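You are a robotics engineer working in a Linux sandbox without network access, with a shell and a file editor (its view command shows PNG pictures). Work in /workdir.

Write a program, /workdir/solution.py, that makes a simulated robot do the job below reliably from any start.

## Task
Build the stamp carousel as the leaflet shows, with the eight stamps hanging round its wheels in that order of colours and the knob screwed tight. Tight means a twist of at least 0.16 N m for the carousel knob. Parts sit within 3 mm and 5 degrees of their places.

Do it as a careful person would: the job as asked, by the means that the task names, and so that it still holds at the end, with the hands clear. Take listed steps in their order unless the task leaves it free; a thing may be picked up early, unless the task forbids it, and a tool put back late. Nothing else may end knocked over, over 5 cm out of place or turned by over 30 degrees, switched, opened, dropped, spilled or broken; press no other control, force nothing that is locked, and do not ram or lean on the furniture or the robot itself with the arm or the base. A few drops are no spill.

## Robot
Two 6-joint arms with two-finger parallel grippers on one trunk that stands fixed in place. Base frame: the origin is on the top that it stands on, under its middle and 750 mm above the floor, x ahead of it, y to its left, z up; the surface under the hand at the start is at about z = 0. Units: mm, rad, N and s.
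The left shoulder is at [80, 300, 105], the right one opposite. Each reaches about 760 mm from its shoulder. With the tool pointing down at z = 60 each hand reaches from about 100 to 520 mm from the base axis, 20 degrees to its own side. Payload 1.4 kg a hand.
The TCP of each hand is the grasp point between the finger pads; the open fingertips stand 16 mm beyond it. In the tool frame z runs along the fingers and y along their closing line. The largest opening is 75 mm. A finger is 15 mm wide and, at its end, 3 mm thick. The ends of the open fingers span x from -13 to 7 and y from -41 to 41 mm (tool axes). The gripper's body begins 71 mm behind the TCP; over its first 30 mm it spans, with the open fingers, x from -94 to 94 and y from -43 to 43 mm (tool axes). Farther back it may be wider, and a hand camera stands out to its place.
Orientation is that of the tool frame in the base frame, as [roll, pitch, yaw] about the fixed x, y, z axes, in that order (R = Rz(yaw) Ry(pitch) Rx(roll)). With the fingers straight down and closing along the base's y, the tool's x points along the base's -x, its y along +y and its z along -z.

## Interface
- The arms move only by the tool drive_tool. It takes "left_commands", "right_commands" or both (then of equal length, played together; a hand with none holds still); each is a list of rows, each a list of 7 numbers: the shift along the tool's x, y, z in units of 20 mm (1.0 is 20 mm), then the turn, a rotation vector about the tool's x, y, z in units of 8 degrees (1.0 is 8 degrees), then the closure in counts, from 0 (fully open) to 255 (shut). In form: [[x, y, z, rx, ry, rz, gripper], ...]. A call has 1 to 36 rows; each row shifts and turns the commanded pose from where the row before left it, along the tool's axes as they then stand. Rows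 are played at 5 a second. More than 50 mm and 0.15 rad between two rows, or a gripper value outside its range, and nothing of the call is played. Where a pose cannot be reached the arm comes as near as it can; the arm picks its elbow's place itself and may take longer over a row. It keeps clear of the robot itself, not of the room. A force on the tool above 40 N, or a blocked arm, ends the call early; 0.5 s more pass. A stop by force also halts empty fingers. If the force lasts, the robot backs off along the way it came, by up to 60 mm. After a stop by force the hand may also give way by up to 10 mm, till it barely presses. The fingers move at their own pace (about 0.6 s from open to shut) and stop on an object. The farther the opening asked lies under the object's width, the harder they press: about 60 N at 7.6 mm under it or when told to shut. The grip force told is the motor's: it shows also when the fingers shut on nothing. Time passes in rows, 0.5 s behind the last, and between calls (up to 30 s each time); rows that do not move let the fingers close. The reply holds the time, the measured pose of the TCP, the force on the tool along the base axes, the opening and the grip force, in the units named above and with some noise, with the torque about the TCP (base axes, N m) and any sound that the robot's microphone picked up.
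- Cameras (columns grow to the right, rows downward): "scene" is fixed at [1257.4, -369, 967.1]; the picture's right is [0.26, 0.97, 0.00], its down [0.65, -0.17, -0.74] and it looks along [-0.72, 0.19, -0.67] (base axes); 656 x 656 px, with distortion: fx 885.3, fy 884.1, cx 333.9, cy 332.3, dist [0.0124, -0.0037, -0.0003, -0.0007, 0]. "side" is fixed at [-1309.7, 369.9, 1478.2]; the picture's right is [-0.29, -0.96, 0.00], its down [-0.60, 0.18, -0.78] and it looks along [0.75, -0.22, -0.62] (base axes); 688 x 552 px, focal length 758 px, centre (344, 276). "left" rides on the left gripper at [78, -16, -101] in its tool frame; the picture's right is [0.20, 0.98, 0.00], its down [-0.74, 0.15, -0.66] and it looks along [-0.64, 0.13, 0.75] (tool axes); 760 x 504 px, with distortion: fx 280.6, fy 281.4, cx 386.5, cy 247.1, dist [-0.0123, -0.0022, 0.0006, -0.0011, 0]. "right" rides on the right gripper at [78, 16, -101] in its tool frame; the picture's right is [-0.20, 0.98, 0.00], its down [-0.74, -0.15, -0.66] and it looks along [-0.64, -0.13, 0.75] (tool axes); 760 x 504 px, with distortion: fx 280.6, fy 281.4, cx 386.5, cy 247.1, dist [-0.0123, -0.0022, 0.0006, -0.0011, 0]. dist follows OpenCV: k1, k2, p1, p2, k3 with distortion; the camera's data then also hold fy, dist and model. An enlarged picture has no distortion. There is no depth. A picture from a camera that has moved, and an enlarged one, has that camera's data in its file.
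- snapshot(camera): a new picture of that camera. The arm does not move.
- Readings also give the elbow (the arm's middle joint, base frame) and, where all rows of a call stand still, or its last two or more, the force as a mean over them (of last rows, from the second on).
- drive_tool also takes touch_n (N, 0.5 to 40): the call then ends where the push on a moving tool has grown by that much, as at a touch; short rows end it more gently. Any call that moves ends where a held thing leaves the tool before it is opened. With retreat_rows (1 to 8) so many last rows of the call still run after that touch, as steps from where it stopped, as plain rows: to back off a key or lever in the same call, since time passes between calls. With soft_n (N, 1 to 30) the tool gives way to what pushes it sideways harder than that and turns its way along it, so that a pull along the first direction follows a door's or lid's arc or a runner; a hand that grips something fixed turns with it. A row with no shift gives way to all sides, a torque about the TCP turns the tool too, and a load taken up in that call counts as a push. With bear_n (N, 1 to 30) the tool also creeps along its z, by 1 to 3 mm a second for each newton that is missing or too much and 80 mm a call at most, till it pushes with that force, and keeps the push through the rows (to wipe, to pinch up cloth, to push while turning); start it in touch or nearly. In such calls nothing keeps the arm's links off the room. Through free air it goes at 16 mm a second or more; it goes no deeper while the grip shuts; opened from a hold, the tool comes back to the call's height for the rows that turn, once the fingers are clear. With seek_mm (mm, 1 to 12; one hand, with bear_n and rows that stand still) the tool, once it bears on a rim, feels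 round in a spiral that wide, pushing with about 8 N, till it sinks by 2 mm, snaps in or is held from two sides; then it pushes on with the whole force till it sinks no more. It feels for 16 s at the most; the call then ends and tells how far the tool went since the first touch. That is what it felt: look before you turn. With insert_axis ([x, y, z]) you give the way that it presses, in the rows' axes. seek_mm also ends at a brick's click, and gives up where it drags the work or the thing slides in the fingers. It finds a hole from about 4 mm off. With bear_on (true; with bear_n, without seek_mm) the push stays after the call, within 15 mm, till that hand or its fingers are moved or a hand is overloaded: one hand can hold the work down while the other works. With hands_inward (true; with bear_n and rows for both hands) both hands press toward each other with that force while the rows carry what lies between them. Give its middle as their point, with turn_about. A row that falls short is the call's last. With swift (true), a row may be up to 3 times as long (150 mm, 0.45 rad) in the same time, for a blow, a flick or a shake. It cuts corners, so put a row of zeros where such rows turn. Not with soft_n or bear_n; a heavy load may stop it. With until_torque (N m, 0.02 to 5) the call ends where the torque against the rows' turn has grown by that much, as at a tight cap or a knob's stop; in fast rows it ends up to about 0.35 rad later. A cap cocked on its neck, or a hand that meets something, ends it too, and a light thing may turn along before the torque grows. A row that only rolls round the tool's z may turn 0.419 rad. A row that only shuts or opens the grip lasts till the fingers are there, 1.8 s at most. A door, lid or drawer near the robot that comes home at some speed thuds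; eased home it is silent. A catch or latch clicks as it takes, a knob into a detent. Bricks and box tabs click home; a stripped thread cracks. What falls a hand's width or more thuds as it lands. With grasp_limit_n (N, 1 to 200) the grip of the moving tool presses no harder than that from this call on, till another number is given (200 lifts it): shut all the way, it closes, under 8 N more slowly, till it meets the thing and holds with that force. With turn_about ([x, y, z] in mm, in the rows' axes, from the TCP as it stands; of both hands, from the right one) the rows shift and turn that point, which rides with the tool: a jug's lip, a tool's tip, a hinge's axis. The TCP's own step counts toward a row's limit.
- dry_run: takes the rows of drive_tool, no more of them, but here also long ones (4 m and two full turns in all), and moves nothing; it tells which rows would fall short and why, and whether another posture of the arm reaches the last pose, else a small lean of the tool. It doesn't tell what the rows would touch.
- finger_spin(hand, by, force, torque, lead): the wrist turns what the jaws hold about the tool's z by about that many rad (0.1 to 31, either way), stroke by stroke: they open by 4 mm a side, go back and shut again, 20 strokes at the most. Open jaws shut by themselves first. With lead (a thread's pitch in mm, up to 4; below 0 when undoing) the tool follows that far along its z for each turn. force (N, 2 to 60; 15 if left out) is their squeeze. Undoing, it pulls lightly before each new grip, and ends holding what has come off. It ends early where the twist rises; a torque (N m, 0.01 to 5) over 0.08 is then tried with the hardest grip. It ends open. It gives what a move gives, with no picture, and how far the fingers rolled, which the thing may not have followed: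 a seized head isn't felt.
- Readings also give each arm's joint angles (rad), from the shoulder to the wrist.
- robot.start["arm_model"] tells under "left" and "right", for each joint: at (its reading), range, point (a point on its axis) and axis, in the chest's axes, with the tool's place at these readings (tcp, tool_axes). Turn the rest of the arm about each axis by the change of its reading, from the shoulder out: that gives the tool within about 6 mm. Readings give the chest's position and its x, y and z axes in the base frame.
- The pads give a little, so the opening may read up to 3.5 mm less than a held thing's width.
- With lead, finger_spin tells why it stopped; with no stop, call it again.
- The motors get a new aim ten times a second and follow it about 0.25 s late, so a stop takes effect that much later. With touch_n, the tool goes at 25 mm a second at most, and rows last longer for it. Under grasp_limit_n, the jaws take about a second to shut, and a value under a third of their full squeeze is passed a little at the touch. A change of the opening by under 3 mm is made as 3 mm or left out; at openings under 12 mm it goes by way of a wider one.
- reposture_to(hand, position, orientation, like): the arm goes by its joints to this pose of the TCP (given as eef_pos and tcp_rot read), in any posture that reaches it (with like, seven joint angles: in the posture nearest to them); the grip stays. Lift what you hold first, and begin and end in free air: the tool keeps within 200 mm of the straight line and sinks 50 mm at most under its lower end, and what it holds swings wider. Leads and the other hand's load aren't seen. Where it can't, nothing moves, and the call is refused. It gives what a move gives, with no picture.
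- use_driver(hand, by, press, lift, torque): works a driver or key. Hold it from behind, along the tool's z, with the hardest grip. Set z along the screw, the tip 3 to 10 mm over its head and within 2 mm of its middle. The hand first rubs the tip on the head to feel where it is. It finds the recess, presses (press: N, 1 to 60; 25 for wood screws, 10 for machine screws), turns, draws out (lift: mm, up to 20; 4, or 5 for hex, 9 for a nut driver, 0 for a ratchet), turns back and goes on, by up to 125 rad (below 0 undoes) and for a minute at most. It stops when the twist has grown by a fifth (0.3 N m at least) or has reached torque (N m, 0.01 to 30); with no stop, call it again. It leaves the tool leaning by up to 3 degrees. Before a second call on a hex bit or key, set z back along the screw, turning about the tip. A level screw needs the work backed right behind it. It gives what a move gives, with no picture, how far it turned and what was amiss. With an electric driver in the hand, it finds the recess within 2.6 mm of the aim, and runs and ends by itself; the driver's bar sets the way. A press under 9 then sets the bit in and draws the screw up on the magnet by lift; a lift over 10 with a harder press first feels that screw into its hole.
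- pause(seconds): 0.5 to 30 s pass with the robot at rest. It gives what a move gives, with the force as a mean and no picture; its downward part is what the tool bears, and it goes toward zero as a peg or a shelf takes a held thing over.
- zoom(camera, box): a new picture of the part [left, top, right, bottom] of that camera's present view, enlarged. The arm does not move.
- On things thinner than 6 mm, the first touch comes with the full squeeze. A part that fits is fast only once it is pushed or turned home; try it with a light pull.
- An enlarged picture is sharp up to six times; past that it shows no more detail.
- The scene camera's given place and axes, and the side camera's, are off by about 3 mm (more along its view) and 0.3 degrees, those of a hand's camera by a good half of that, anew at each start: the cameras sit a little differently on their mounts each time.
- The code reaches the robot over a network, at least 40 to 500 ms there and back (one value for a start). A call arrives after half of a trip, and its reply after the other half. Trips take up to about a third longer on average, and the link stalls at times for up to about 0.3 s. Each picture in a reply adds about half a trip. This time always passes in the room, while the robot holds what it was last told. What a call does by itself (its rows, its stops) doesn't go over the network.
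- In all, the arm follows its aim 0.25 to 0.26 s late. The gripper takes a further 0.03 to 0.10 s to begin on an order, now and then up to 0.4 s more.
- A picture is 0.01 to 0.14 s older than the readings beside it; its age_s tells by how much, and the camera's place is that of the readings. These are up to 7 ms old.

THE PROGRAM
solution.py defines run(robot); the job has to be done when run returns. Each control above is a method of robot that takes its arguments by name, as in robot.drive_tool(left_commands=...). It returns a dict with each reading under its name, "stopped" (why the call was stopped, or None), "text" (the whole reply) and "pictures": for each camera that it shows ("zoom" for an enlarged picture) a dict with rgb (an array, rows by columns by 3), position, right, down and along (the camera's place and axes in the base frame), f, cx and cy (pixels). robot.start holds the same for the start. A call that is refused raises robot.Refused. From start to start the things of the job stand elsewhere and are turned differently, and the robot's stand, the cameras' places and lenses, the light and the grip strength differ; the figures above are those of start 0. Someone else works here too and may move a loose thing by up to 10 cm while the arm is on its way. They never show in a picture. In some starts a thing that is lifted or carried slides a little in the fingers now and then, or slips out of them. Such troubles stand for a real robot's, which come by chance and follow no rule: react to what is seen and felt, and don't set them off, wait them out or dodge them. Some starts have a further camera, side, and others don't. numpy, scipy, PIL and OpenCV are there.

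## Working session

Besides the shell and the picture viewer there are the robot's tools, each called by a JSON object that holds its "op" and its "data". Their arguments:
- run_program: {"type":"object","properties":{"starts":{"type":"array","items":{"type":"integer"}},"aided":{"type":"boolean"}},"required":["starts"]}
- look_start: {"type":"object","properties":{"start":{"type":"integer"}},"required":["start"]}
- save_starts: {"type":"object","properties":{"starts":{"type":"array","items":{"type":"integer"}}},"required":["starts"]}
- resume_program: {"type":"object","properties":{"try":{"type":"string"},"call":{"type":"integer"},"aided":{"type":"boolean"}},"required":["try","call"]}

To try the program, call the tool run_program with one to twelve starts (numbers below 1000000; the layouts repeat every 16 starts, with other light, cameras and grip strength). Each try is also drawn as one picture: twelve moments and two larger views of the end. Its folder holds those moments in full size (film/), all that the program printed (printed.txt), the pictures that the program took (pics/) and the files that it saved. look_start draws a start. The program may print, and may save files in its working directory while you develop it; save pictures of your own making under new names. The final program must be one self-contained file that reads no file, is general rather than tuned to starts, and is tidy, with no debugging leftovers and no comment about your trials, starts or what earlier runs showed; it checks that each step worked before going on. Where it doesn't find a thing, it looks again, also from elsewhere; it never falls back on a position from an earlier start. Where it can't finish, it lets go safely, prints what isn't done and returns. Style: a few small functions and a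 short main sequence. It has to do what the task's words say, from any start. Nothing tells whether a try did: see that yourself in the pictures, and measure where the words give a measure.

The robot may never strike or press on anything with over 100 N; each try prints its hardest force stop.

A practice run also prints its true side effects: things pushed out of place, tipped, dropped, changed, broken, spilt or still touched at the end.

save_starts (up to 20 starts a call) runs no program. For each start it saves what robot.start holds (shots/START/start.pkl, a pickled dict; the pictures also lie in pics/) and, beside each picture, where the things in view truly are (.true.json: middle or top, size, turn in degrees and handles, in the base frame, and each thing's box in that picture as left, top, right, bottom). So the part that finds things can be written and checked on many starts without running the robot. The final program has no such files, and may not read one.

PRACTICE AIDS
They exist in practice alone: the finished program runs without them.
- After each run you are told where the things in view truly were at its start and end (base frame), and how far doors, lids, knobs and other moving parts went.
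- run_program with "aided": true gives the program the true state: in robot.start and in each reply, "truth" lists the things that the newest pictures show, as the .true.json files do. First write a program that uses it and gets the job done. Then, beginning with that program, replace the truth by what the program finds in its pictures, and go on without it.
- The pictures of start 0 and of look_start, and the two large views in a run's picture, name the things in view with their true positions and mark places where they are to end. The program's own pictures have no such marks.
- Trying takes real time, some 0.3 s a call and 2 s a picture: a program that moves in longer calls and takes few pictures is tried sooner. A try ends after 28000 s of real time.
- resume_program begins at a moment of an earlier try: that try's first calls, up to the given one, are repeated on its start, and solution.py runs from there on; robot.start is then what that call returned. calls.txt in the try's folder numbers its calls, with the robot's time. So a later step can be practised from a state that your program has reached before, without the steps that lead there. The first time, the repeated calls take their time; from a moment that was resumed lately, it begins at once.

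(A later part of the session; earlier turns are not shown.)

```bash
cd /workdir; wc -l src/*.py; cat build.py; ls dev
```

```text
    99 src/10_geometry.py
    97 src/20_body.py
   179 src/30_shapes.py
   250 src/40_vision.py
   174 src/45_find.py
   206 src/50_arm.py
    34 src/55_calibrate.py
   358 src/60_plan.py
   277 src/70_see.py
   204 src/80_act.py
   124 src/85_knob.py
   137 src/90_main.py
    78 src/99_debug.py
  2217 total
import glob,sys,re
final='final' in sys.argv
main=[a for a in sys.argv[1:] if a.endswith('.py')]
parts=[open(f).read().rstrip('\n') for f in sorted(glob.glob('/workdir/src/*.py')) if not(final and 'debug' in f)]
parts+=[open(f).read() for f in main]
s='\n\n\n'.join(parts)+'\n'
if final: s=''.join(l for l in s.splitlines(True) if '# DEBUG' not in l)
open('/workdir/solution.py','w').write(s)
print(len(s.splitlines()),'lines')
__pycache__
b1.py
b10.py
b11.py
b2.py
b3.py
b4.py
b5.py
b6.py
b7.py
b8.py
b9.py
base.py
c1.py
c2.py
c3.py
cams.pkl
collect.py
corr30.pkl
corr44.pkl
dbg
drag.py
e1.py
e2.py
ed.py
endcheck.py
f1.py
far.py
far_left.pkl
far_right.pkl
feet.pkl
feet2.pkl
footmoves.py
g1.py
g2.py
h1.py
h2.py
k0.py
k1.py
k2.py
k3.py
k4.py
k5.py
k6.py
k7.py
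k8.py
k9.py
kin.py
lim.py
m1.py
main1.py
mc.py
mc0.py
mc2.py
mem0.py
mem1.py
mkgo.py
mont.py
ms.pkl
ms.py
ms2.py
ms3.py
ms4.py
ms5.py
off.py
p1.py
p10.py
p11.py
p2.py
p3.py
p4.py
p5.py
p6.py
p7.py
p8.py
p9.py
q1.py
q10.py
q11.py
q12.py
q13.py
q14.py
q15.py
q16.py
q2.py
q20.py
q21.py
q22.py
q23.py
q24.py
q25.py
q3.py
q4.py
q5.py
q6.py
q7.py
q8.py
q9.py
r_dry.py
r_footmove.py
r_go.py
r_knob.py
r_lag.py
r_probe.py
r_q.py
r_shift.py
reach1.py
reach2.py
reach3.py
s1.py
s2.py
s3.py
s5.py
s6.py
s7.py
shares.py
sum.sh
sv.py
sync.py
t1.py
t10.py
t11.py
t12.py
t13.py
t14.py
t15.py
t2.py
t3.py
t4.py
t5.py
t6.py
t7.py
t8.py
t9.py
tw.py
undef.py
v0.py
vis.py
```

View /workdir/runs/078_start11020/film.png

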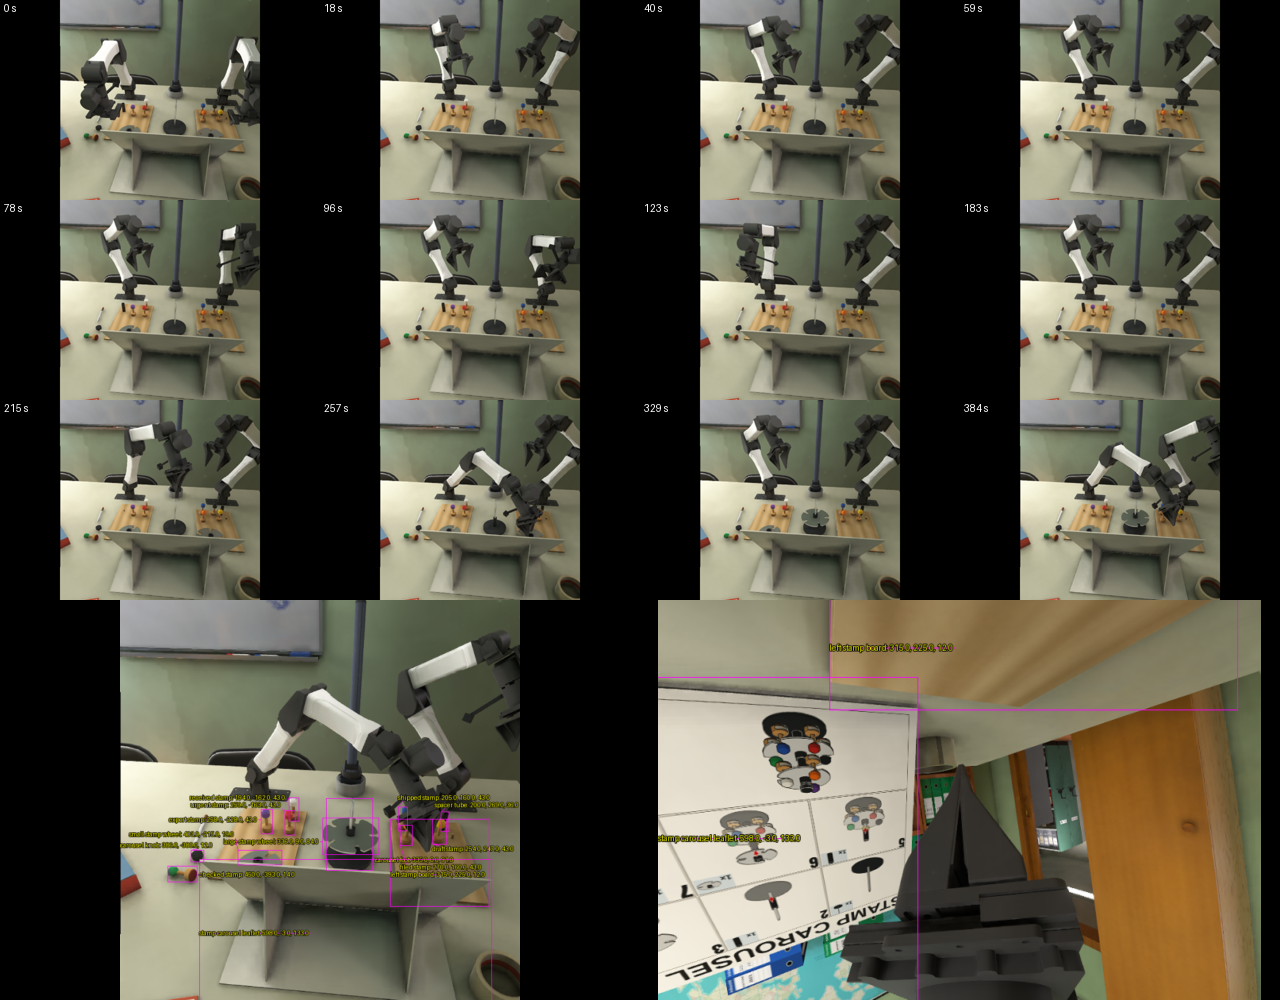

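```bash
cd /workdir && cp solution.py /workdir/dev/solution_077.txt; cat src/90_main.py src/80_act.py
```

```text
# ---------------------------------------------------------------- the job

# The leaflet's two tiers: the height at which the tube stands, the wheel, and its stamps counter-clockwise from above.
# The first stamp of the upper tier hangs over the first of the lower one.
TIERS = ((18, LARGE_WHEEL, ("red", "blue", "green", "yellow", "black")),
         (95, SMALL_WHEEL, ("orange", "white", "purple")))


def slots_for(cell, wheel, names, first_over):
    """Gives the stamps, in their order, the slots in which they are easiest to hang; the first best over a stamp."""
    slots = [InSlot(cell, wheel, k) for k in range(len(names))]

    def cost(stamp, slot):
        crowded = copy(cell)
        crowded.loose = [part for part in cell.loose if part is stamp or part.name not in names]
        crowded.built = cell.built + [Part(STAMP, other.seat()) for other in slots if other is not slot]
        return (plan_for(crowded, stamp, InSlot(crowded, wheel, slot.slot)) or [1000])[0]

    def rating(given):
        aside = first_over and norm((given[names[0]].seat()[:3, 3] - first_over.at(0))[:2]) > 25
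        return sum(cost(p, given[p.name]) for p in cell.loose if p.name in given) + (300 if aside else 0)

    return min((dict(zip(names, slots[k:] + slots[:k])) for k in range(len(names))), key=rating)


def fit_part(cell, places, put):
    """Brings one part to the place under its name, and sees that it stays there."""
    arm = cell.holder() or fetch(cell, places)
    place = places[arm.held.name]
    if arm.grasp.is_main() and not arm.grasp.suits(place):
        arm = hand_over(cell, arm, place)
    if not arm.grasp.is_main():
        arm = hand_over(cell, arm, place)
    part = put(cell, arm, place)
    cell.built.append(part)
    cell.tried = []
    arm.glide(backed(arm.goal, 55))
    slack = 2.5 if part.shape is STAMP else 4
    doubtful = misplaced(cell, arm, [part], slack)
    travel(cell, arm, arm.perch)
    if doubtful and misplaced(cell, arm, [part], slack):
        raise Trouble(f"{part.name}: not to be seen in its place")
    straighten(cell)
    save_state(cell, f"{len(cell.built):02d}")  # DEBUG


def inspect(cell):
    """Sees that all the stamps still hang in their slots."""
    doubtful = [part for part in cell.built if part.shape is STAMP]
    for arm in cell.arms:
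        if not (doubtful := misplaced(cell, arm, doubtful)):
            return
    raise Trouble(f"{', '.join(part.name for part in doubtful)}: no longer to be seen in place")


def build(cell):
    """Takes those of the leaflet's steps that are still to be done."""
    first_below = None
    for tier, (base, wheel, names) in enumerate(TIERS):
        if len(cell.fitted(TUBE.name)) == tier:
            fit_part(cell, {TUBE.name: OnRod(cell, base)}, thread)
        if not cell.fitted(wheel.name):
            fit_part(cell, {wheel.name: OnRod(cell, base + TUBE.height, slot_over=first_below)}, thread)
        if names[0] not in cell.slots:
            cell.slots |= slots_for(cell, *cell.fitted(wheel.name), names, first_below)
        while empty := {name: cell.slots[name] for name in names if not cell.fitted(name)}:
            fit_part(cell, empty, hang)
        first_below, = cell.fitted(names[0])
    if not cell.fitted(KNOB.name):
        fit_part(cell, {KNOB.name: OnRod(cell, KNOB_CAUGHT, twirl=18 * DEG)}, catch_thread)
    screw_down(cell)
    inspect(cell)


def withdraw(cell):
    """Takes the arms back to their perches."""
    for arm in sorted(cell.arms, key=lambda arm: -abs(arm.aim - arm.perch).max()):
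        if not arm.held:
            arm.grip(max(arm.opening, 40))
        travel(cell, arm, arm.perch)


def recover(cell, afresh):
    """After trouble: looks again at everything. A held part is kept, unless it has to be taken afresh."""
    withdraw(cell)
    may_be_gone = [part for part in cell.built[1:] if part.shape is STAMP or part is cell.built[-1]]
    find_carousel(cell, may_be_gone)
    if arm := cell.holder():
        if look_at_load(arm, 5) > 0.45 and not afresh:
            return
        put_down(cell, arm)
    doubtful = misplaced(cell, cell.arms[1], may_be_gone, slack=np.inf)
    cell.built = [part for part in cell.built if part not in doubtful]
    survey(cell, panoramas(cell))
    for part in doubtful:
        if sum(p.name == part.name for p in cell.built + cell.loose) < (2 if part.shape is TUBE else 1):
            cell.built.append(part)


def persist(cell):
    """Builds the carousel, and tries again after trouble till one step has failed too often."""
    failures = Counter()
    while True:
        try:
            if failures:
                recover(cell, failures[len(cell.built)] % 2 == 0)
            return build(cell)
        except Trouble as trouble:
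            print("Trouble:", trouble)
            debug("TROUBLE", trouble, cell.arms[0].robot.calls)  # DEBUG
            save_state(cell, f"trouble{sum(failures.values())}")  # DEBUG
            failures[len(cell.built)] += 1
            if failures[len(cell.built)] > 6:
                raise


def give_up(cell, reason):
    """Lets go of what is held, takes the arms away and tells what is not done."""
    missing = Counter([TUBE.name, TUBE.name, LARGE_WHEEL.name, SMALL_WHEEL.name, *COLOURS, KNOB.name])
    missing -= Counter(part.name for part in cell.built)
    print(f"Not done ({reason}). Not fitted: {', '.join(missing.elements()) or 'nothing'}. The knob may not be tight.")
    with suppress(Trouble):
        if cell.holder():
            put_down(cell, cell.holder())
        withdraw(cell)


def run(robot):
    robot = Counted(robot)  # DEBUG
    cell = Cell(robot)
    try:
        survey(cell, get_bearings(cell))
        save_state(cell, "01")  # DEBUG
        persist(cell)
        print("The carousel is built and its knob is tight.")
    except (Trouble, robot.Refused) as reason:
        give_up(cell, reason)
# ---------------------------------------------------------------- handling the parts

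def draw_near(cell, grasp, part):
    """Brings the open hand to where its approach begins, and looks."""
    arm = grasp.arm
    arm.opening = grasp.opening()
    travel(cell, arm, arm.joints(backed(grasp.pose(part), grasp.stand_off())))
    spot(cell, arm, part, 6)


def take(cell, grasp, part):
    """Brings the fingers round the part, looking on the way, and shuts them."""
    arm = grasp.arm
    arm.glide(backed(grasp.pose(part), 0.8 * grasp.stand_off()))
    with arm.way_out(arm.goal, opening=grasp.opening()):
        arm.creep(backed(grasp.pose(part), 32), step=14, tolerance=3)
        spot(cell, arm, part, 2.5)
        arm.creep(grasp.pose(part), step=6, tolerance=1)
        spot(cell, arm, part, 1.5)
        arm.touch_up(grasp.pose(part))
        arm.grip(0, grasp.hold.squeeze)
        debug("gripped", arm.name, arm.gap, grasp.width(), arm.reply[arm.name + "_gripper_force"], "off", apply(inv(arm.pose()), grasp.pose(part)[:3, 3]))  # DEBUG
        if not -5 < arm.gap - grasp.width() < (6 if grasp.roll else 2.5):
            raise Trouble("the fingers did not shut on the part")
    held = part.moved(inv(arm.pose()))
    arm.held, arm.grasp = held.moved(frame(p=-held.at(grasp.hold.height)[1] * Y)), grasp


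def can_reach(cell, arm, poses, gap):
    """Whether the robot's own check lets the arm go to the first pose, and on through the others."""
    stops = [arm.joints(pose, -0.02) for pose in poses]
    if any(q is None for q in stops):
        return False
    return arm.can_pass(Space(cell, arm).route(stops[0], gap, arm.held) + stops[1:])


def can_take(cell, grasp, part):
    pose = grasp.pose(part)
    poses = backed(pose, grasp.stand_off()), backed(pose, -3), grasp.lifts(pose, part, cell.loose)[-1]
    return can_reach(cell, grasp.arm, poses, grasp.opening())


def pick(cell, grasp, part):
    """Whether the part is lifted; seen from near by, the grasp may turn out not to suit it."""
    arm, other = grasp.arm, grasp.arm.other
    swept = np.vstack([arm.balls(arm.joints(pose), OPEN) for pose, _, _ in grasp.stops(part)])
    if gap_between(swept, other.balls(other.q, OPEN)) < 70:
        travel(cell, other, other.away)
    if not can_take(cell, grasp, part):
        return False
    axis = part.pose[:3, 2]
    draw_near(cell, grasp, part)
    if (axis @ part.pose[:3, 2] < 0.9 or pick_cost(Space(cell, arm, [part]), grasp, part) > grasp.cost + 20
            or not can_take(cell, grasp, part)):
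        return False
    take(cell, grasp, part)
    for pose, step in zip(grasp.lifts(arm.goal, part, cell.loose), (4, 7, 15)):
        arm.glide(pose, step=step)
    cell.loose.remove(part)
    cell.taken.append(part)
    look_at_load(arm)
    return True


def post_watch(cell, arm):
    """Brings the other arm back to its perch."""
    if abs(arm.other.aim - arm.other.perch).max() > 0.01:
        travel(cell, arm, arm.perch)
        travel(cell, arm.other, arm.other.perch)


def let_go(arm, spare=10):
    arm.grip(arm.grasp.width() + spare)
    part, arm.held = arm.load()[0], None
    return part


def hand_over(cell, giver, place):
    """Passes the held part to the other arm, which takes it by its other end."""
    travel(cell, giver, giver.perch)
    plan = handover_plan(cell, giver.grasp, giver.load()[0], place)
    if not plan:
        raise Trouble("no way to hand the part over")
    _, shown, taking = plan
    travel(cell, giver, giver.joints(giver.grasp.pose(shown)))
    look_at_load(giver)
    part = giver.load()[0]
    draw_near(cell, taking, part)
    take(cell, taking, part)
    let_go(giver)
    giver.glide(backed(giver.goal, 60))
    taking.arm.glide(backed(taking.arm.goal, 30))
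    travel(cell, giver, giver.perch)
    look_at_load(taking.arm)
    return taking.arm


def turn_at(arm, place):
    """How the held part is best turned at its place."""
    if not (plan := place.plan(arm.grasp, arm.held, 0)):
        raise Trouble("the part's place is out of reach")
    return plan[1]


def thread(cell, arm, place):
    """Puts the held part over the rod's threaded end, from where it slides down by itself."""
    turn = turn_at(arm, place)

    def over(height):
        return spun(place.at(ROD_TOP + height), turn) @ inv(arm.held.pose)

    travel(cell, arm, arm.joints(over(25)))
    with arm.way_out(over(25)):
        for look in range(14):
            measure(cell, arm, place.at(ROD_TOP)[:3, 3], 1.5 if look else 4)
            *aside, height = apply(inv(place.at(ROD_TOP)), arm.load()[0].at(0))
            debug("over the rod", np.array([*aside, height]), (inv(place.at(0)) @ arm.load()[0].pose)[:2, 2] / DEG)  # DEBUG
            if height < -5 and norm(aside) < 2.5:
                held, part = arm.held, let_go(arm, 4)
                arm.grip(0)
                if arm.gap < arm.grasp.width() - 5:
                    break
                debug("STUCK on the rod", arm.gap)  # DEBUG
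                arm.held = held
                arm.glide(over(0))
            elif height < 8 and norm(aside) < (min(1.1 + 0.15 * look, 1.8) if height > -2 else 2.5):
                arm.creep(over(-8), step=3, tolerance=9, gain=np.array([0.8, 0.8, 0.3]))
            else:
                arm.creep(over(4), step=5, tolerance=0.7)
        else:
            raise Trouble("the part does not go over the rod")
    arm.grip(arm.grasp.opening())
    return replace(part, pose=spun(place.seat(), bearing((inv(place.seat()) @ part.pose)[:, 0])))


def hang(cell, arm, place):
    """Slides the held stamp into its slot and lowers it into the seat."""
    turn = turn_at(arm, place)

    def at(out, up):
        return spun(place.at(out, up), turn) @ inv(arm.held.pose)

    travel(cell, arm, arm.joints(at(50, 15)))
    with arm.way_out(at(50, 13)):
        for out, reach in ((29, 4), (19, 1.5)):
            measure(cell, arm, place.at(0, 46)[:3, 3], reach)
            debug("before the slot", apply(inv(place.seat()), arm.load()[0].at(40)) - 40 * Z)  # DEBUG
            arm.creep(at(out, 8), step=5, tolerance=0.8)
        arm.creep(at(10, 8), step=4, tolerance=9)
        for _ in range(3):
            arm.creep(at(0, 7), step=3.5, tolerance=1.5, gain=0.5)
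            measure(cell, arm, place.at(0, 46)[:3, 3])
            out, aside, _ = apply(inv(place.seat()), arm.load()[0].at(40))
            debug("in the slot", out, aside, _ - 40, arm.miss())  # DEBUG
            if -3.5 < out < 1.5 and abs(aside) < 3:
                break
        else:
            raise Trouble("the stamp did not go into its slot")
        arm.creep(at(0, 2), step=3, tolerance=2, gain=0.5)
    return replace(let_go(arm), pose=place.seat())


def put_down(cell, arm):
    """Sets the held part down, upright or as it lay, where it or another was taken from (tubes stand on pegs)."""
    space, options, last = Space(cell, arm), [], cell.taken[-1]
    sites = [part.site() for part in cell.taken if part.shape is not TUBE or part is last]
    as_it_lay = (spun(shifted(last.pose, -last.site()), spin) for spin in np.arange(0, 360, 5) * DEG)
    stances = (np.eye(4), 0), (min(as_it_lay, key=lambda stance: (stance @ inv(arm.held.pose))[2, 2]), 20)
    for site, turn, (stance, cost) in product(sites, np.arange(0, 360, 20) * DEG, stances):
        pose = frame(rot(turn * Z), site) @ stance @ inv(arm.held.pose)
        way_out = [(backed(pose, way), arm.grasp.opening(), None) for way in (0, 50)]
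        options.append((cost + space.cost([(shifted(pose, 30 * Z), arm.gap, arm.held), *way_out], site[2] - 2), pose))
    for _, pose in ranked(options):
        if can_reach(cell, arm, (shifted(pose, 30 * Z), shifted(pose, -10 * Z), backed(pose, 50)), arm.gap):
            break
    else:
        raise Trouble("no place to put the part down")
    travel(cell, arm, arm.joints(shifted(pose, 30 * Z)))
    arm.creep(shifted(pose, -3 * Z), tolerance=9, gain=np.array([0.8, 0.8, 0.3]))
    cell.loose.append(let_go(arm))
    arm.glide(backed(arm.goal, 50))
    travel(cell, arm, arm.perch)


def fetch(cell, places):
    """Picks up the handiest of the loose parts that have a place under their name; returns the arm that holds it."""
    for _ in range(30):
        wanted = [part for part in cell.loose if part.name in places]
        plan = cheapest((*plan, part) for part in wanted if (plan := plan_for(cell, part, places[part.name])))
        if not plan:
            cell.tried = []
            raise Trouble(f"{', '.join(places)}: not to be {'reached' if wanted else 'seen'}")
        _, grasp, part = plan
        debug("plan", part.name, plan[0], grasp.arm.name, (grasp.hold.height, grasp.hold.width), grasp.tilt / DEG, grasp.turn / DEG, grasp.cramped)  # DEBUG
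        cell.tried.append(grasp.pose(part))
        if not pick(cell, grasp, part):
            debug("REFUSED")  # DEBUG
            travel(cell, grasp.arm, grasp.arm.perch)
        post_watch(cell, grasp.arm)
        if cell.holder() and not grasp.roll:
            return grasp.arm
        if cell.holder():
            put_down(cell, grasp.arm)
    raise Trouble("no grasp suits the part")
```

```bash
cd /workdir && cat src/60_plan.py
```

```text
# ---------------------------------------------------------------- planning

BOARD = 8           # height of the boards that the parts stand on
BERTH = 15          # kept from the other arm when planning ahead, as a part never sits in the fingers quite as planned


class Cell:
    """What stands where: the arms, the parts on the carousel (its foot first) and the loose ones."""

    def __init__(self, robot):
        self.arms = [Arm(robot, name) for name in SIDES]
        self.arms[0].other, self.arms[1].other = self.arms[::-1]
        self.built, self.loose = [], []
        self.taken = []         # the parts as they stood when they were picked up
        self.tried = []         # the tool poses of the grasps tried since a part was last fitted
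        self.visited = [[60, 340], [60, -340], [-30, 0]]
        self.survey_turns = cycle((0, 0.2, -0.2, 0.1, -0.1))
        self.slots = {}         # for each stamp's colour, where it is to hang

    def fitted(self, name):
        return [part for part in self.built if part.name == name]

    def holder(self):
        return next((arm for arm in self.arms if arm.held), None)

    def note_places(self):
        """Widens the work area to all parts; outside it stand the leaflet and other unknown things."""
        self.visited += [part.middle()[:2] + min(part.shape.radius, 40) * level(a)[:2]
                         for part in self.built + self.loose for a in np.arange(8) * np.pi / 4]


class Space:
    """The free space of one arm, with the other arm in a given posture and given a berth."""

    def __init__(self, cell, arm, without=(), other_at=None, berth=0):
        self.arm = arm
        self.parts = [p for p in cell.built + cell.loose if p not in without]
        self.blocks = np.vstack([STANDS, *(p.cylinders() for p in self.parts)])
        self.other = arm.other.balls(*(other_at or (arm.other.q, arm.other.gap))) + [0, 0, 0, berth]
        self.sides = ConvexHull(cell.visited).equations

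    def room(self, q, gap, held=None, floor=BOARD):
        """The least distance from the arm and what it holds to anything else."""
        balls = self.arm.balls(q, gap)
        if held is not None:
            balls = np.vstack([balls, held.moved(self.arm.pose(q)).balls()])
        low = balls[:, 2] - balls[:, 3]
        outside = (balls[:, :2] @ self.sides[:, :2].T + self.sides[:, 2]).max(1) + balls[:, 3]
        from_shoulder = norm(balls[:, :2] - shoulder_axis(self.arm.side)[:2], axis=1) + balls[:, 3]
        known = np.maximum(35 + 0.4 * low - outside, np.minimum(low - 130, 260 + 0.4 * low - from_shoulder)).min()
        known = max(known, 12 * np.exp(min(known - 12, 0) / 45))
        fingers = 2 * len(FINGER)
        above = min(3 * (low[:fingers].min() - floor) + 3, low[fingers:].min() - 16 - min(floor, 0))
        return min(known, above, gaps_to(balls, self.blocks).min(), gap_between(balls, self.other))

    def cost(self, stops, floor=BOARD):
        """How awkward it is to pass through the stops (pose, gap, held); infinite where it can't be done."""
        postures = []
        for pose, _, _ in stops:
            postures.append(self.arm.joints(pose, 0.02))
            if postures[-1] is None:
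                return np.inf
        postures = np.array(postures)
        room = np.inf
        for q, (_, gap, held) in zip(postures, stops):
            room = min(room, self.room(q, gap, held, floor))
            if room < 2:
                return np.inf
        slack = min((postures - LOW).min(), (HIGH - postures).min(), (postures[:, 2].min() - 0.2) / 4)
        self.least = room, slack  # DEBUG
        return 100 / min(room, 30) + 0.4 / min(slack, 0.3) + (postures[:, 4:] ** 2).sum(1).max()

    def route(self, goal, gap, held=None):
        """Postures that lead to the goal with the most room, backing off and drawing the arm in as far as it helps."""
        arm, start = self.arm, self.arm.aim

        @cache
        def leg(a, b):
            path = np.linspace(a, b, int(abs(np.subtract(b, a)).max() / 0.05) + 2)
            near_end = np.minimum(abs(path - start).max(1), abs(path - goal).max(1))
            return min(self.room(q, gap, held) + max(0, 20 - 80 * d) for q, d in zip(path, near_end)), len(path)

        def rating(stops):
            rooms, lengths = zip(*(leg(tuple(a), tuple(b)) for a, b in zip(stops, stops[1:])))
            return min(*rooms, 35) - 0.04 * sum(lengths), min(rooms)

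        def way_out(q):
            vias = [arm.joints(backed(shifted(arm.pose(q), up * Z), back), 0.02)
                    for up, back in product((0, 50, 110), (0, 50, 100))]
            vias += [q - [*turns, 0, 0, 0] for turns in product((-0.15, 0, 0.15), (0, 0.17), (0, 0.25))]
            vias = [q] + [via for via in vias if via is not None and arm.allows(via, 0)]
            return max(([q, via, np.r_[q[0], AWAY[1:]]] for via in vias), key=rating)[1:]

        stops = [start, goal]
        if rating(stops)[1] < 35:
            vias = way_out(start) + way_out(goal)[::-1]
            stops = max(([start, *compress(vias, used), goal] for used in product((0, 1), repeat=4)), key=rating)
        debug("route", self.arm.name, len(stops) - 1, rating(stops)[1])  # DEBUG
        if rating(stops)[1] < 5:
            raise Trouble("no free way for the arm")
        return stops[1:]


@dataclass
class Grasp:
    """How a hand takes a part: at which of its holds, tilted from its axis and turned about it."""
    arm: Arm
    hold: Hold
    tilt: float
    turn: float = 0
    cramped: bool = False       # for want of room or reach: by the fingertips, and with shorter ways in and out
    roll: float = 0             # a rolled hand reaches farther, but its hold is only good for bringing the part nearer
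    cost: float = 0

    def pose(self, part):
        x, y, depth = self.hold.on_pads
        at_axis = spun(part.pose, self.turn) @ tool(self.hold.height * Z, 0, self.tilt)
        return spun(at_axis, self.roll) @ frame(p=(-x, -y, -max(depth, 12 * self.cramped)))

    def stand_off(self):
        """How far behind the grasp the hand begins its approach."""
        return 55 if self.cramped else 80

    def held(self, part):
        return part.moved(inv(self.pose(part)))

    def width(self):
        return self.hold.width

    def opening(self):
        return self.hold.width + self.hold.spare

    def stops(self, part):
        return [(backed(self.pose(part), way), self.opening(), None) for way in np.linspace(0, self.stand_off(), 4)]

    def fits(self, part):
        """Whether the shut fingers keep off the part's wider pieces."""
        wider = [c for c in self.held(part).cylinders() if c[6] > self.width() / 2 + 1]
        return not wider or gaps_to(hand_balls(self.arm.side, self.width()), np.array(wider)).min() > 0.5

    def is_main(self):
        """Whether the part in the fingers is held at the end by which it is fitted."""
        return self.hold == self.arm.held.shape.holds[0]

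    def suits(self, place):
        """Whether the part in the fingers can be fitted as it is held."""
        return self.is_main() and 0 <= self.tilt < 65 * DEG and place.plan(self, self.arm.held, 0)

    def lifts(self, pose, part, others):
        """The way on with the part: at first up if it stands, as it may be on a peg, and away from what it touches."""
        if part.upright():
            ways = ((12, 0), (27, 0), (60, 60)) if self.cramped else ((15, 0), (35, 0), (75, 40))
        else:
            ways = ((8, 5), (10, 30), (10, self.stand_off() - 10))
        stamps = [p for p in others if p.shape is STAMP and part.shape.slots]
        touched = [p for p in stamps if norm(p.at(15) - part.at(0)) < part.shape.radius + 22]
        away = sum(unit((part.middle() - p.middle()) * [1, 1, 0]) for p in touched)
        return [backed(shifted(pose, up * (Z + 0.7 * away)), back) for up, back in ways]


def pick_cost(space, grasp, part):
    """How awkward it is to take the part from the table so; a hidden part or a makeshift grasp costs more."""
    pose = grasp.pose(part)
    if pose[2, 2] > -0.4:
        return np.inf
    _, low, high = grasp.lifts(pose, part, space.parts)
    held = grasp.held(part)
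    lifts = [(low, grasp.width(), held if part.upright() and not grasp.cramped else None), (high, grasp.width(), held)]
    cost = space.cost(grasp.stops(part) + lifts, part.floor())
    if np.isfinite(cost):
        eye = (backed(pose, 35) @ grasp.arm.mount)[:3, 3]
        cost += 8 * np.any([other.hides(part.spine(), eye) for other in space.parts], axis=0).mean()
        cost += 3 * max(0, 4 - grasp.arm.told_room(pose))
    return cost + 15 * grasp.cramped


def table_grasps(cell, part, hold, tilts, rolls=(0,)):
    """The grasps by which an arm can lift the part, cheapest first; those that were tried before cost more."""
    turns = np.arange(0, 360, 10) * DEG
    if part.lying():
        turns = bearing(part.pose[2]) + np.add.outer((0, 180), range(-24, 25, 8)).ravel() * DEG
    found = []
    for cramped in (False, True):
        finer = (0, 1.7 * DEG, 3.3 * DEG) if cramped and part.upright() else (0,)
        for arm in cell.arms:
            space = Space(cell, arm, [part], (arm.other.away, OPEN))
            styles = (Grasp(arm, hold, tilt + more, 2 * more, cramped, roll)
                      for tilt, more, roll in product(tilts, finer, rolls))
            for grasp in (replace(s, turn=s.turn + turn) for s in styles if s.fits(part) for turn in turns):
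                if (worn := sum(likeness(grasp.pose(part), pose) for pose in cell.tried)) < 1.5:
                    grasp.cost = pick_cost(space, grasp, part) + 20 * worn
                    found += [grasp] if np.isfinite(grasp.cost) else []
        if len(found) > 15:
            break
    return sorted(found, key=lambda g: g.cost)


def ranked(options):
    """Those of the (cost, ...) that can be done, cheapest first."""
    return sorted((option for option in options if np.isfinite(option[0])), key=lambda option: option[0])


def cheapest(options):
    return next(iter(ranked(options)), None)


class OnRod:
    """The place of a part that goes over the rod and comes to rest at a height."""
    tilts = np.arange(15, 61, 5) * DEG

    def __init__(self, cell, height, twirl=0.0, slot_over=None):
        self.cell, self.height = cell, height
        self.twirl = twirl              # the hand must be free to twirl the part so far
        self.slot_over = slot_over      # a wheel is turned, if it can be, so that a slot lies over this stamp

    def at(self, height):
        return backed(self.cell.built[0].pose, -height)

    def seat(self):
        return self.at(self.height)

    def plan(self, grasp, held, berth=BERTH):
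        """(cost, turn about the rod) for a part held so."""
        space = Space(self.cell, grasp.arm, self.cell.built[:1], (grasp.arm.other.perch, OPEN), berth)

        def cost(turn):
            high = spun(self.at(ROD_TOP + 25), turn) @ inv(held.pose)
            lows = [spun(self.at(max(ROD_TOP - 10, self.height)), turn + more) @ inv(held.pose)
                    for more in {-self.twirl, self.twirl}]
            stops = [(backed(low, way), grasp.opening(), None) for low in lows for way in (0, 50)]
            return space.cost([(high, grasp.width(), held), *stops]) + 4 * grasp.tilt

        if self.slot_over:
            first = bearing(apply(inv(self.seat()), self.slot_over.middle()))
            turns = first + np.linspace(0, 2 * np.pi, held.shape.slots, endpoint=False)
            if plan := cheapest((cost(turn) - 40, turn) for turn in turns):
                return plan
        return cheapest((cost(turn), turn) for turn in np.arange(0, 360, 10) * DEG)


class InSlot:
    """The place of a stamp in one of a wheel's slots."""
    tilts = np.arange(0, 51, 10) * DEG

    def __init__(self, cell, wheel, slot):
        self.cell, self.wheel, self.slot = cell, wheel, slot

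    def at(self, out, up):
        mouth = spun(self.wheel.pose, 2 * np.pi * self.slot / self.wheel.shape.slots)
        return mouth @ frame(p=(self.wheel.shape.radius - 18 + out, 0, DISC - 46.4 + up))

    def seat(self):
        return self.at(0, 0)

    def plan(self, grasp, held, berth=BERTH):
        """(cost, turn about the stamp's axis) for a stamp held so."""
        space = Space(self.cell, grasp.arm, (), (grasp.arm.other.perch, OPEN), berth)

        def cost(turn):
            inside, *entering, before = (spun(self.at(*way), turn) @ inv(held.pose)
                                         for way in ((0, 8), (15, 8), (30, 8), (50, 15)))
            way_in = [(pose, grasp.width(), None) for pose in entering] + [(before, grasp.width(), held)]
            way_out = [(backed(inside, way), grasp.width() + 10, None) for way in (0, 30, 60)]
            return space.cost(way_out + way_in)

        return cheapest((cost(turn), turn) for turn in np.arange(0, 360, 10) * DEG)


def direct_plan(cell, part, place):
    """(cost, grasp) by which one arm takes the part from the table to its place."""
    if not part.upright():
        return None
    best = {}
    for grasp in table_grasps(cell, part, part.shape.holds[0], place.tilts):
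        best.setdefault((grasp.arm.name, grasp.tilt, grasp.turn if part.shape.slots else 0), grasp)
    plans = [(grasp, place.plan(grasp, grasp.held(part))) for grasp in best.values()]
    return cheapest((grasp.cost + plan[0], grasp) for grasp, plan in plans if plan)


def meetings(cell, giving, part):
    """Poses of the part in which the giving arm can hold out its free end, with their costs."""
    space = Space(cell, giving.arm, [part], (giving.arm.other.perch, OPEN))
    slopes = (-55, -90, -125) if giving.hold == part.shape.holds[0] else (15, 55, 90)
    found = []
    for x, y, z, slope, aside in product((200, 280), (-50, 50), (170, 250), slopes, (-35, 0, 35)):
        R = rot((aside - 90 * giving.arm.side) * DEG * Z) @ rot(slope * DEG * Y)
        for turn in np.arange(0, 360, 30) * DEG:
            shown = Part(part.shape, spun(frame(R, (x, y, z)), turn))
            pose = giving.pose(shown)
            stops = [(pose, giving.opening(), giving.held(part)), (backed(pose, 60), giving.opening(), None)]
            found.append((space.cost(stops) + z / 100, shown))
    return ranked(found)


def takings(cell, giving, part, place):
    """(cost, grasp) of the other arm's best ways to hold the part: to fit it or, by its other end, to hand it back."""
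    taker, holds = giving.arm.other, part.shape.holds
    if giving.hold != holds[0]:
        grasps = [Grasp(taker, holds[0], tilt) for tilt in place.tilts]
        plans = [place.plan(grasp, grasp.held(part)) for grasp in grasps]
    else:
        grasps = [Grasp(taker, hold, tilt * DEG) for hold in holds[1:2] for tilt in (-140, -115, 105, 120)]
        plans = [grasp.fits(part) and handover_plan(cell, grasp, part, place) for grasp in grasps]
    return ranked((plan[0], grasp) for plan, grasp in zip(plans, grasps) if plan)[:3]


def handover_plan(cell, giving, part, place):
    """(cost, where the part is shown, grasp) by which the other arm takes it over on the way to its place."""
    uses, options = takings(cell, giving, part, place), []
    for cost, shown in meetings(cell, giving, part)[:60] if uses else ():
        space = Space(cell, giving.arm.other, [part], (giving.arm.joints(giving.pose(shown)), giving.width() + 4))
        for (use, grasp), turn in product(uses, np.arange(0, 360, 30) * DEG):
            taking = replace(grasp, turn=turn)
            sight = np.linspace((taking.pose(shown) @ taking.arm.mount)[:3, 3], shown.at(taking.hold.height), 12)[:-2]
            hidden = np.clip(12 - gap_between(np.c_[sight, np.zeros(len(sight))], space.other), 0, 15)
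            options.append((cost + use + space.cost(taking.stops(shown)) + hidden, shown, taking))
    return cheapest(options)


def indirect_plan(cell, part, place, holds):
    """(cost, grasp) by which one arm takes a part at one of these holds to hand it over."""
    tilts = np.arange(-180, 180, 5) * DEG
    grasps = [grasp for hold in holds for grasp in table_grasps(cell, part, hold, tilts)]
    tried = {}
    for giving in sorted(grasps, key=lambda g: g.cost):
        if tried.setdefault((giving.arm.name, giving.hold, giving.tilt // (30 * DEG)), giving) is giving:
            if plan := handover_plan(cell, giving, part, place):
                return giving.cost + plan[0], giving


def far_plan(cell, part):
    """(cost, grasp) by which an arm gets at a standing part that is otherwise beyond its reach."""
    tilts, rolls = np.arange(45, 61, 5) * DEG, np.array([-42, -28, 28, 42]) * DEG
    grasps = table_grasps(cell, part, part.shape.holds[0], tilts, rolls) if part.upright() else []
    return cheapest((grasp.cost + 100, grasp) for grasp in grasps)


def plan_for(cell, part, place):
    """(cost, grasp) for taking the part to its place, or None."""
    holds = part.shape.holds
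    return (direct_plan(cell, part, place) or indirect_plan(cell, part, place, holds[1:])
            or indirect_plan(cell, part, place, holds[:1]) or far_plan(cell, part))


def vantage(arm, point, heading, back):
    """A posture that aims the tool down at the point from about that far back, or None."""
    for more, height, nearer in product(range(0, 30, 3), (260, 300), (0, 30, 60)):
        tilt = np.arctan2(back - nearer, height) + more * DEG
        q = arm.joints(tool(point - (back - nearer) * level(heading) + height * Z, heading, tilt), 0.05)
        if q is not None:
            return q


def perch_for(arm, foot):
    """A drawn-in posture from which the arm's camera watches the carousel."""
    way = foot.at(0) - shoulder_axis(arm.side)
    postures = [np.array([bearing(way), -42 * DEG, 102 * DEG, pitch, 0, 0]) for pitch in np.arange(50, 86, 2) * DEG]
    return max(postures, key=lambda q: unit(foot.at(0) - arm.pose(q)[:3, 3]) @ arm.pose(q)[:3, 2])
```

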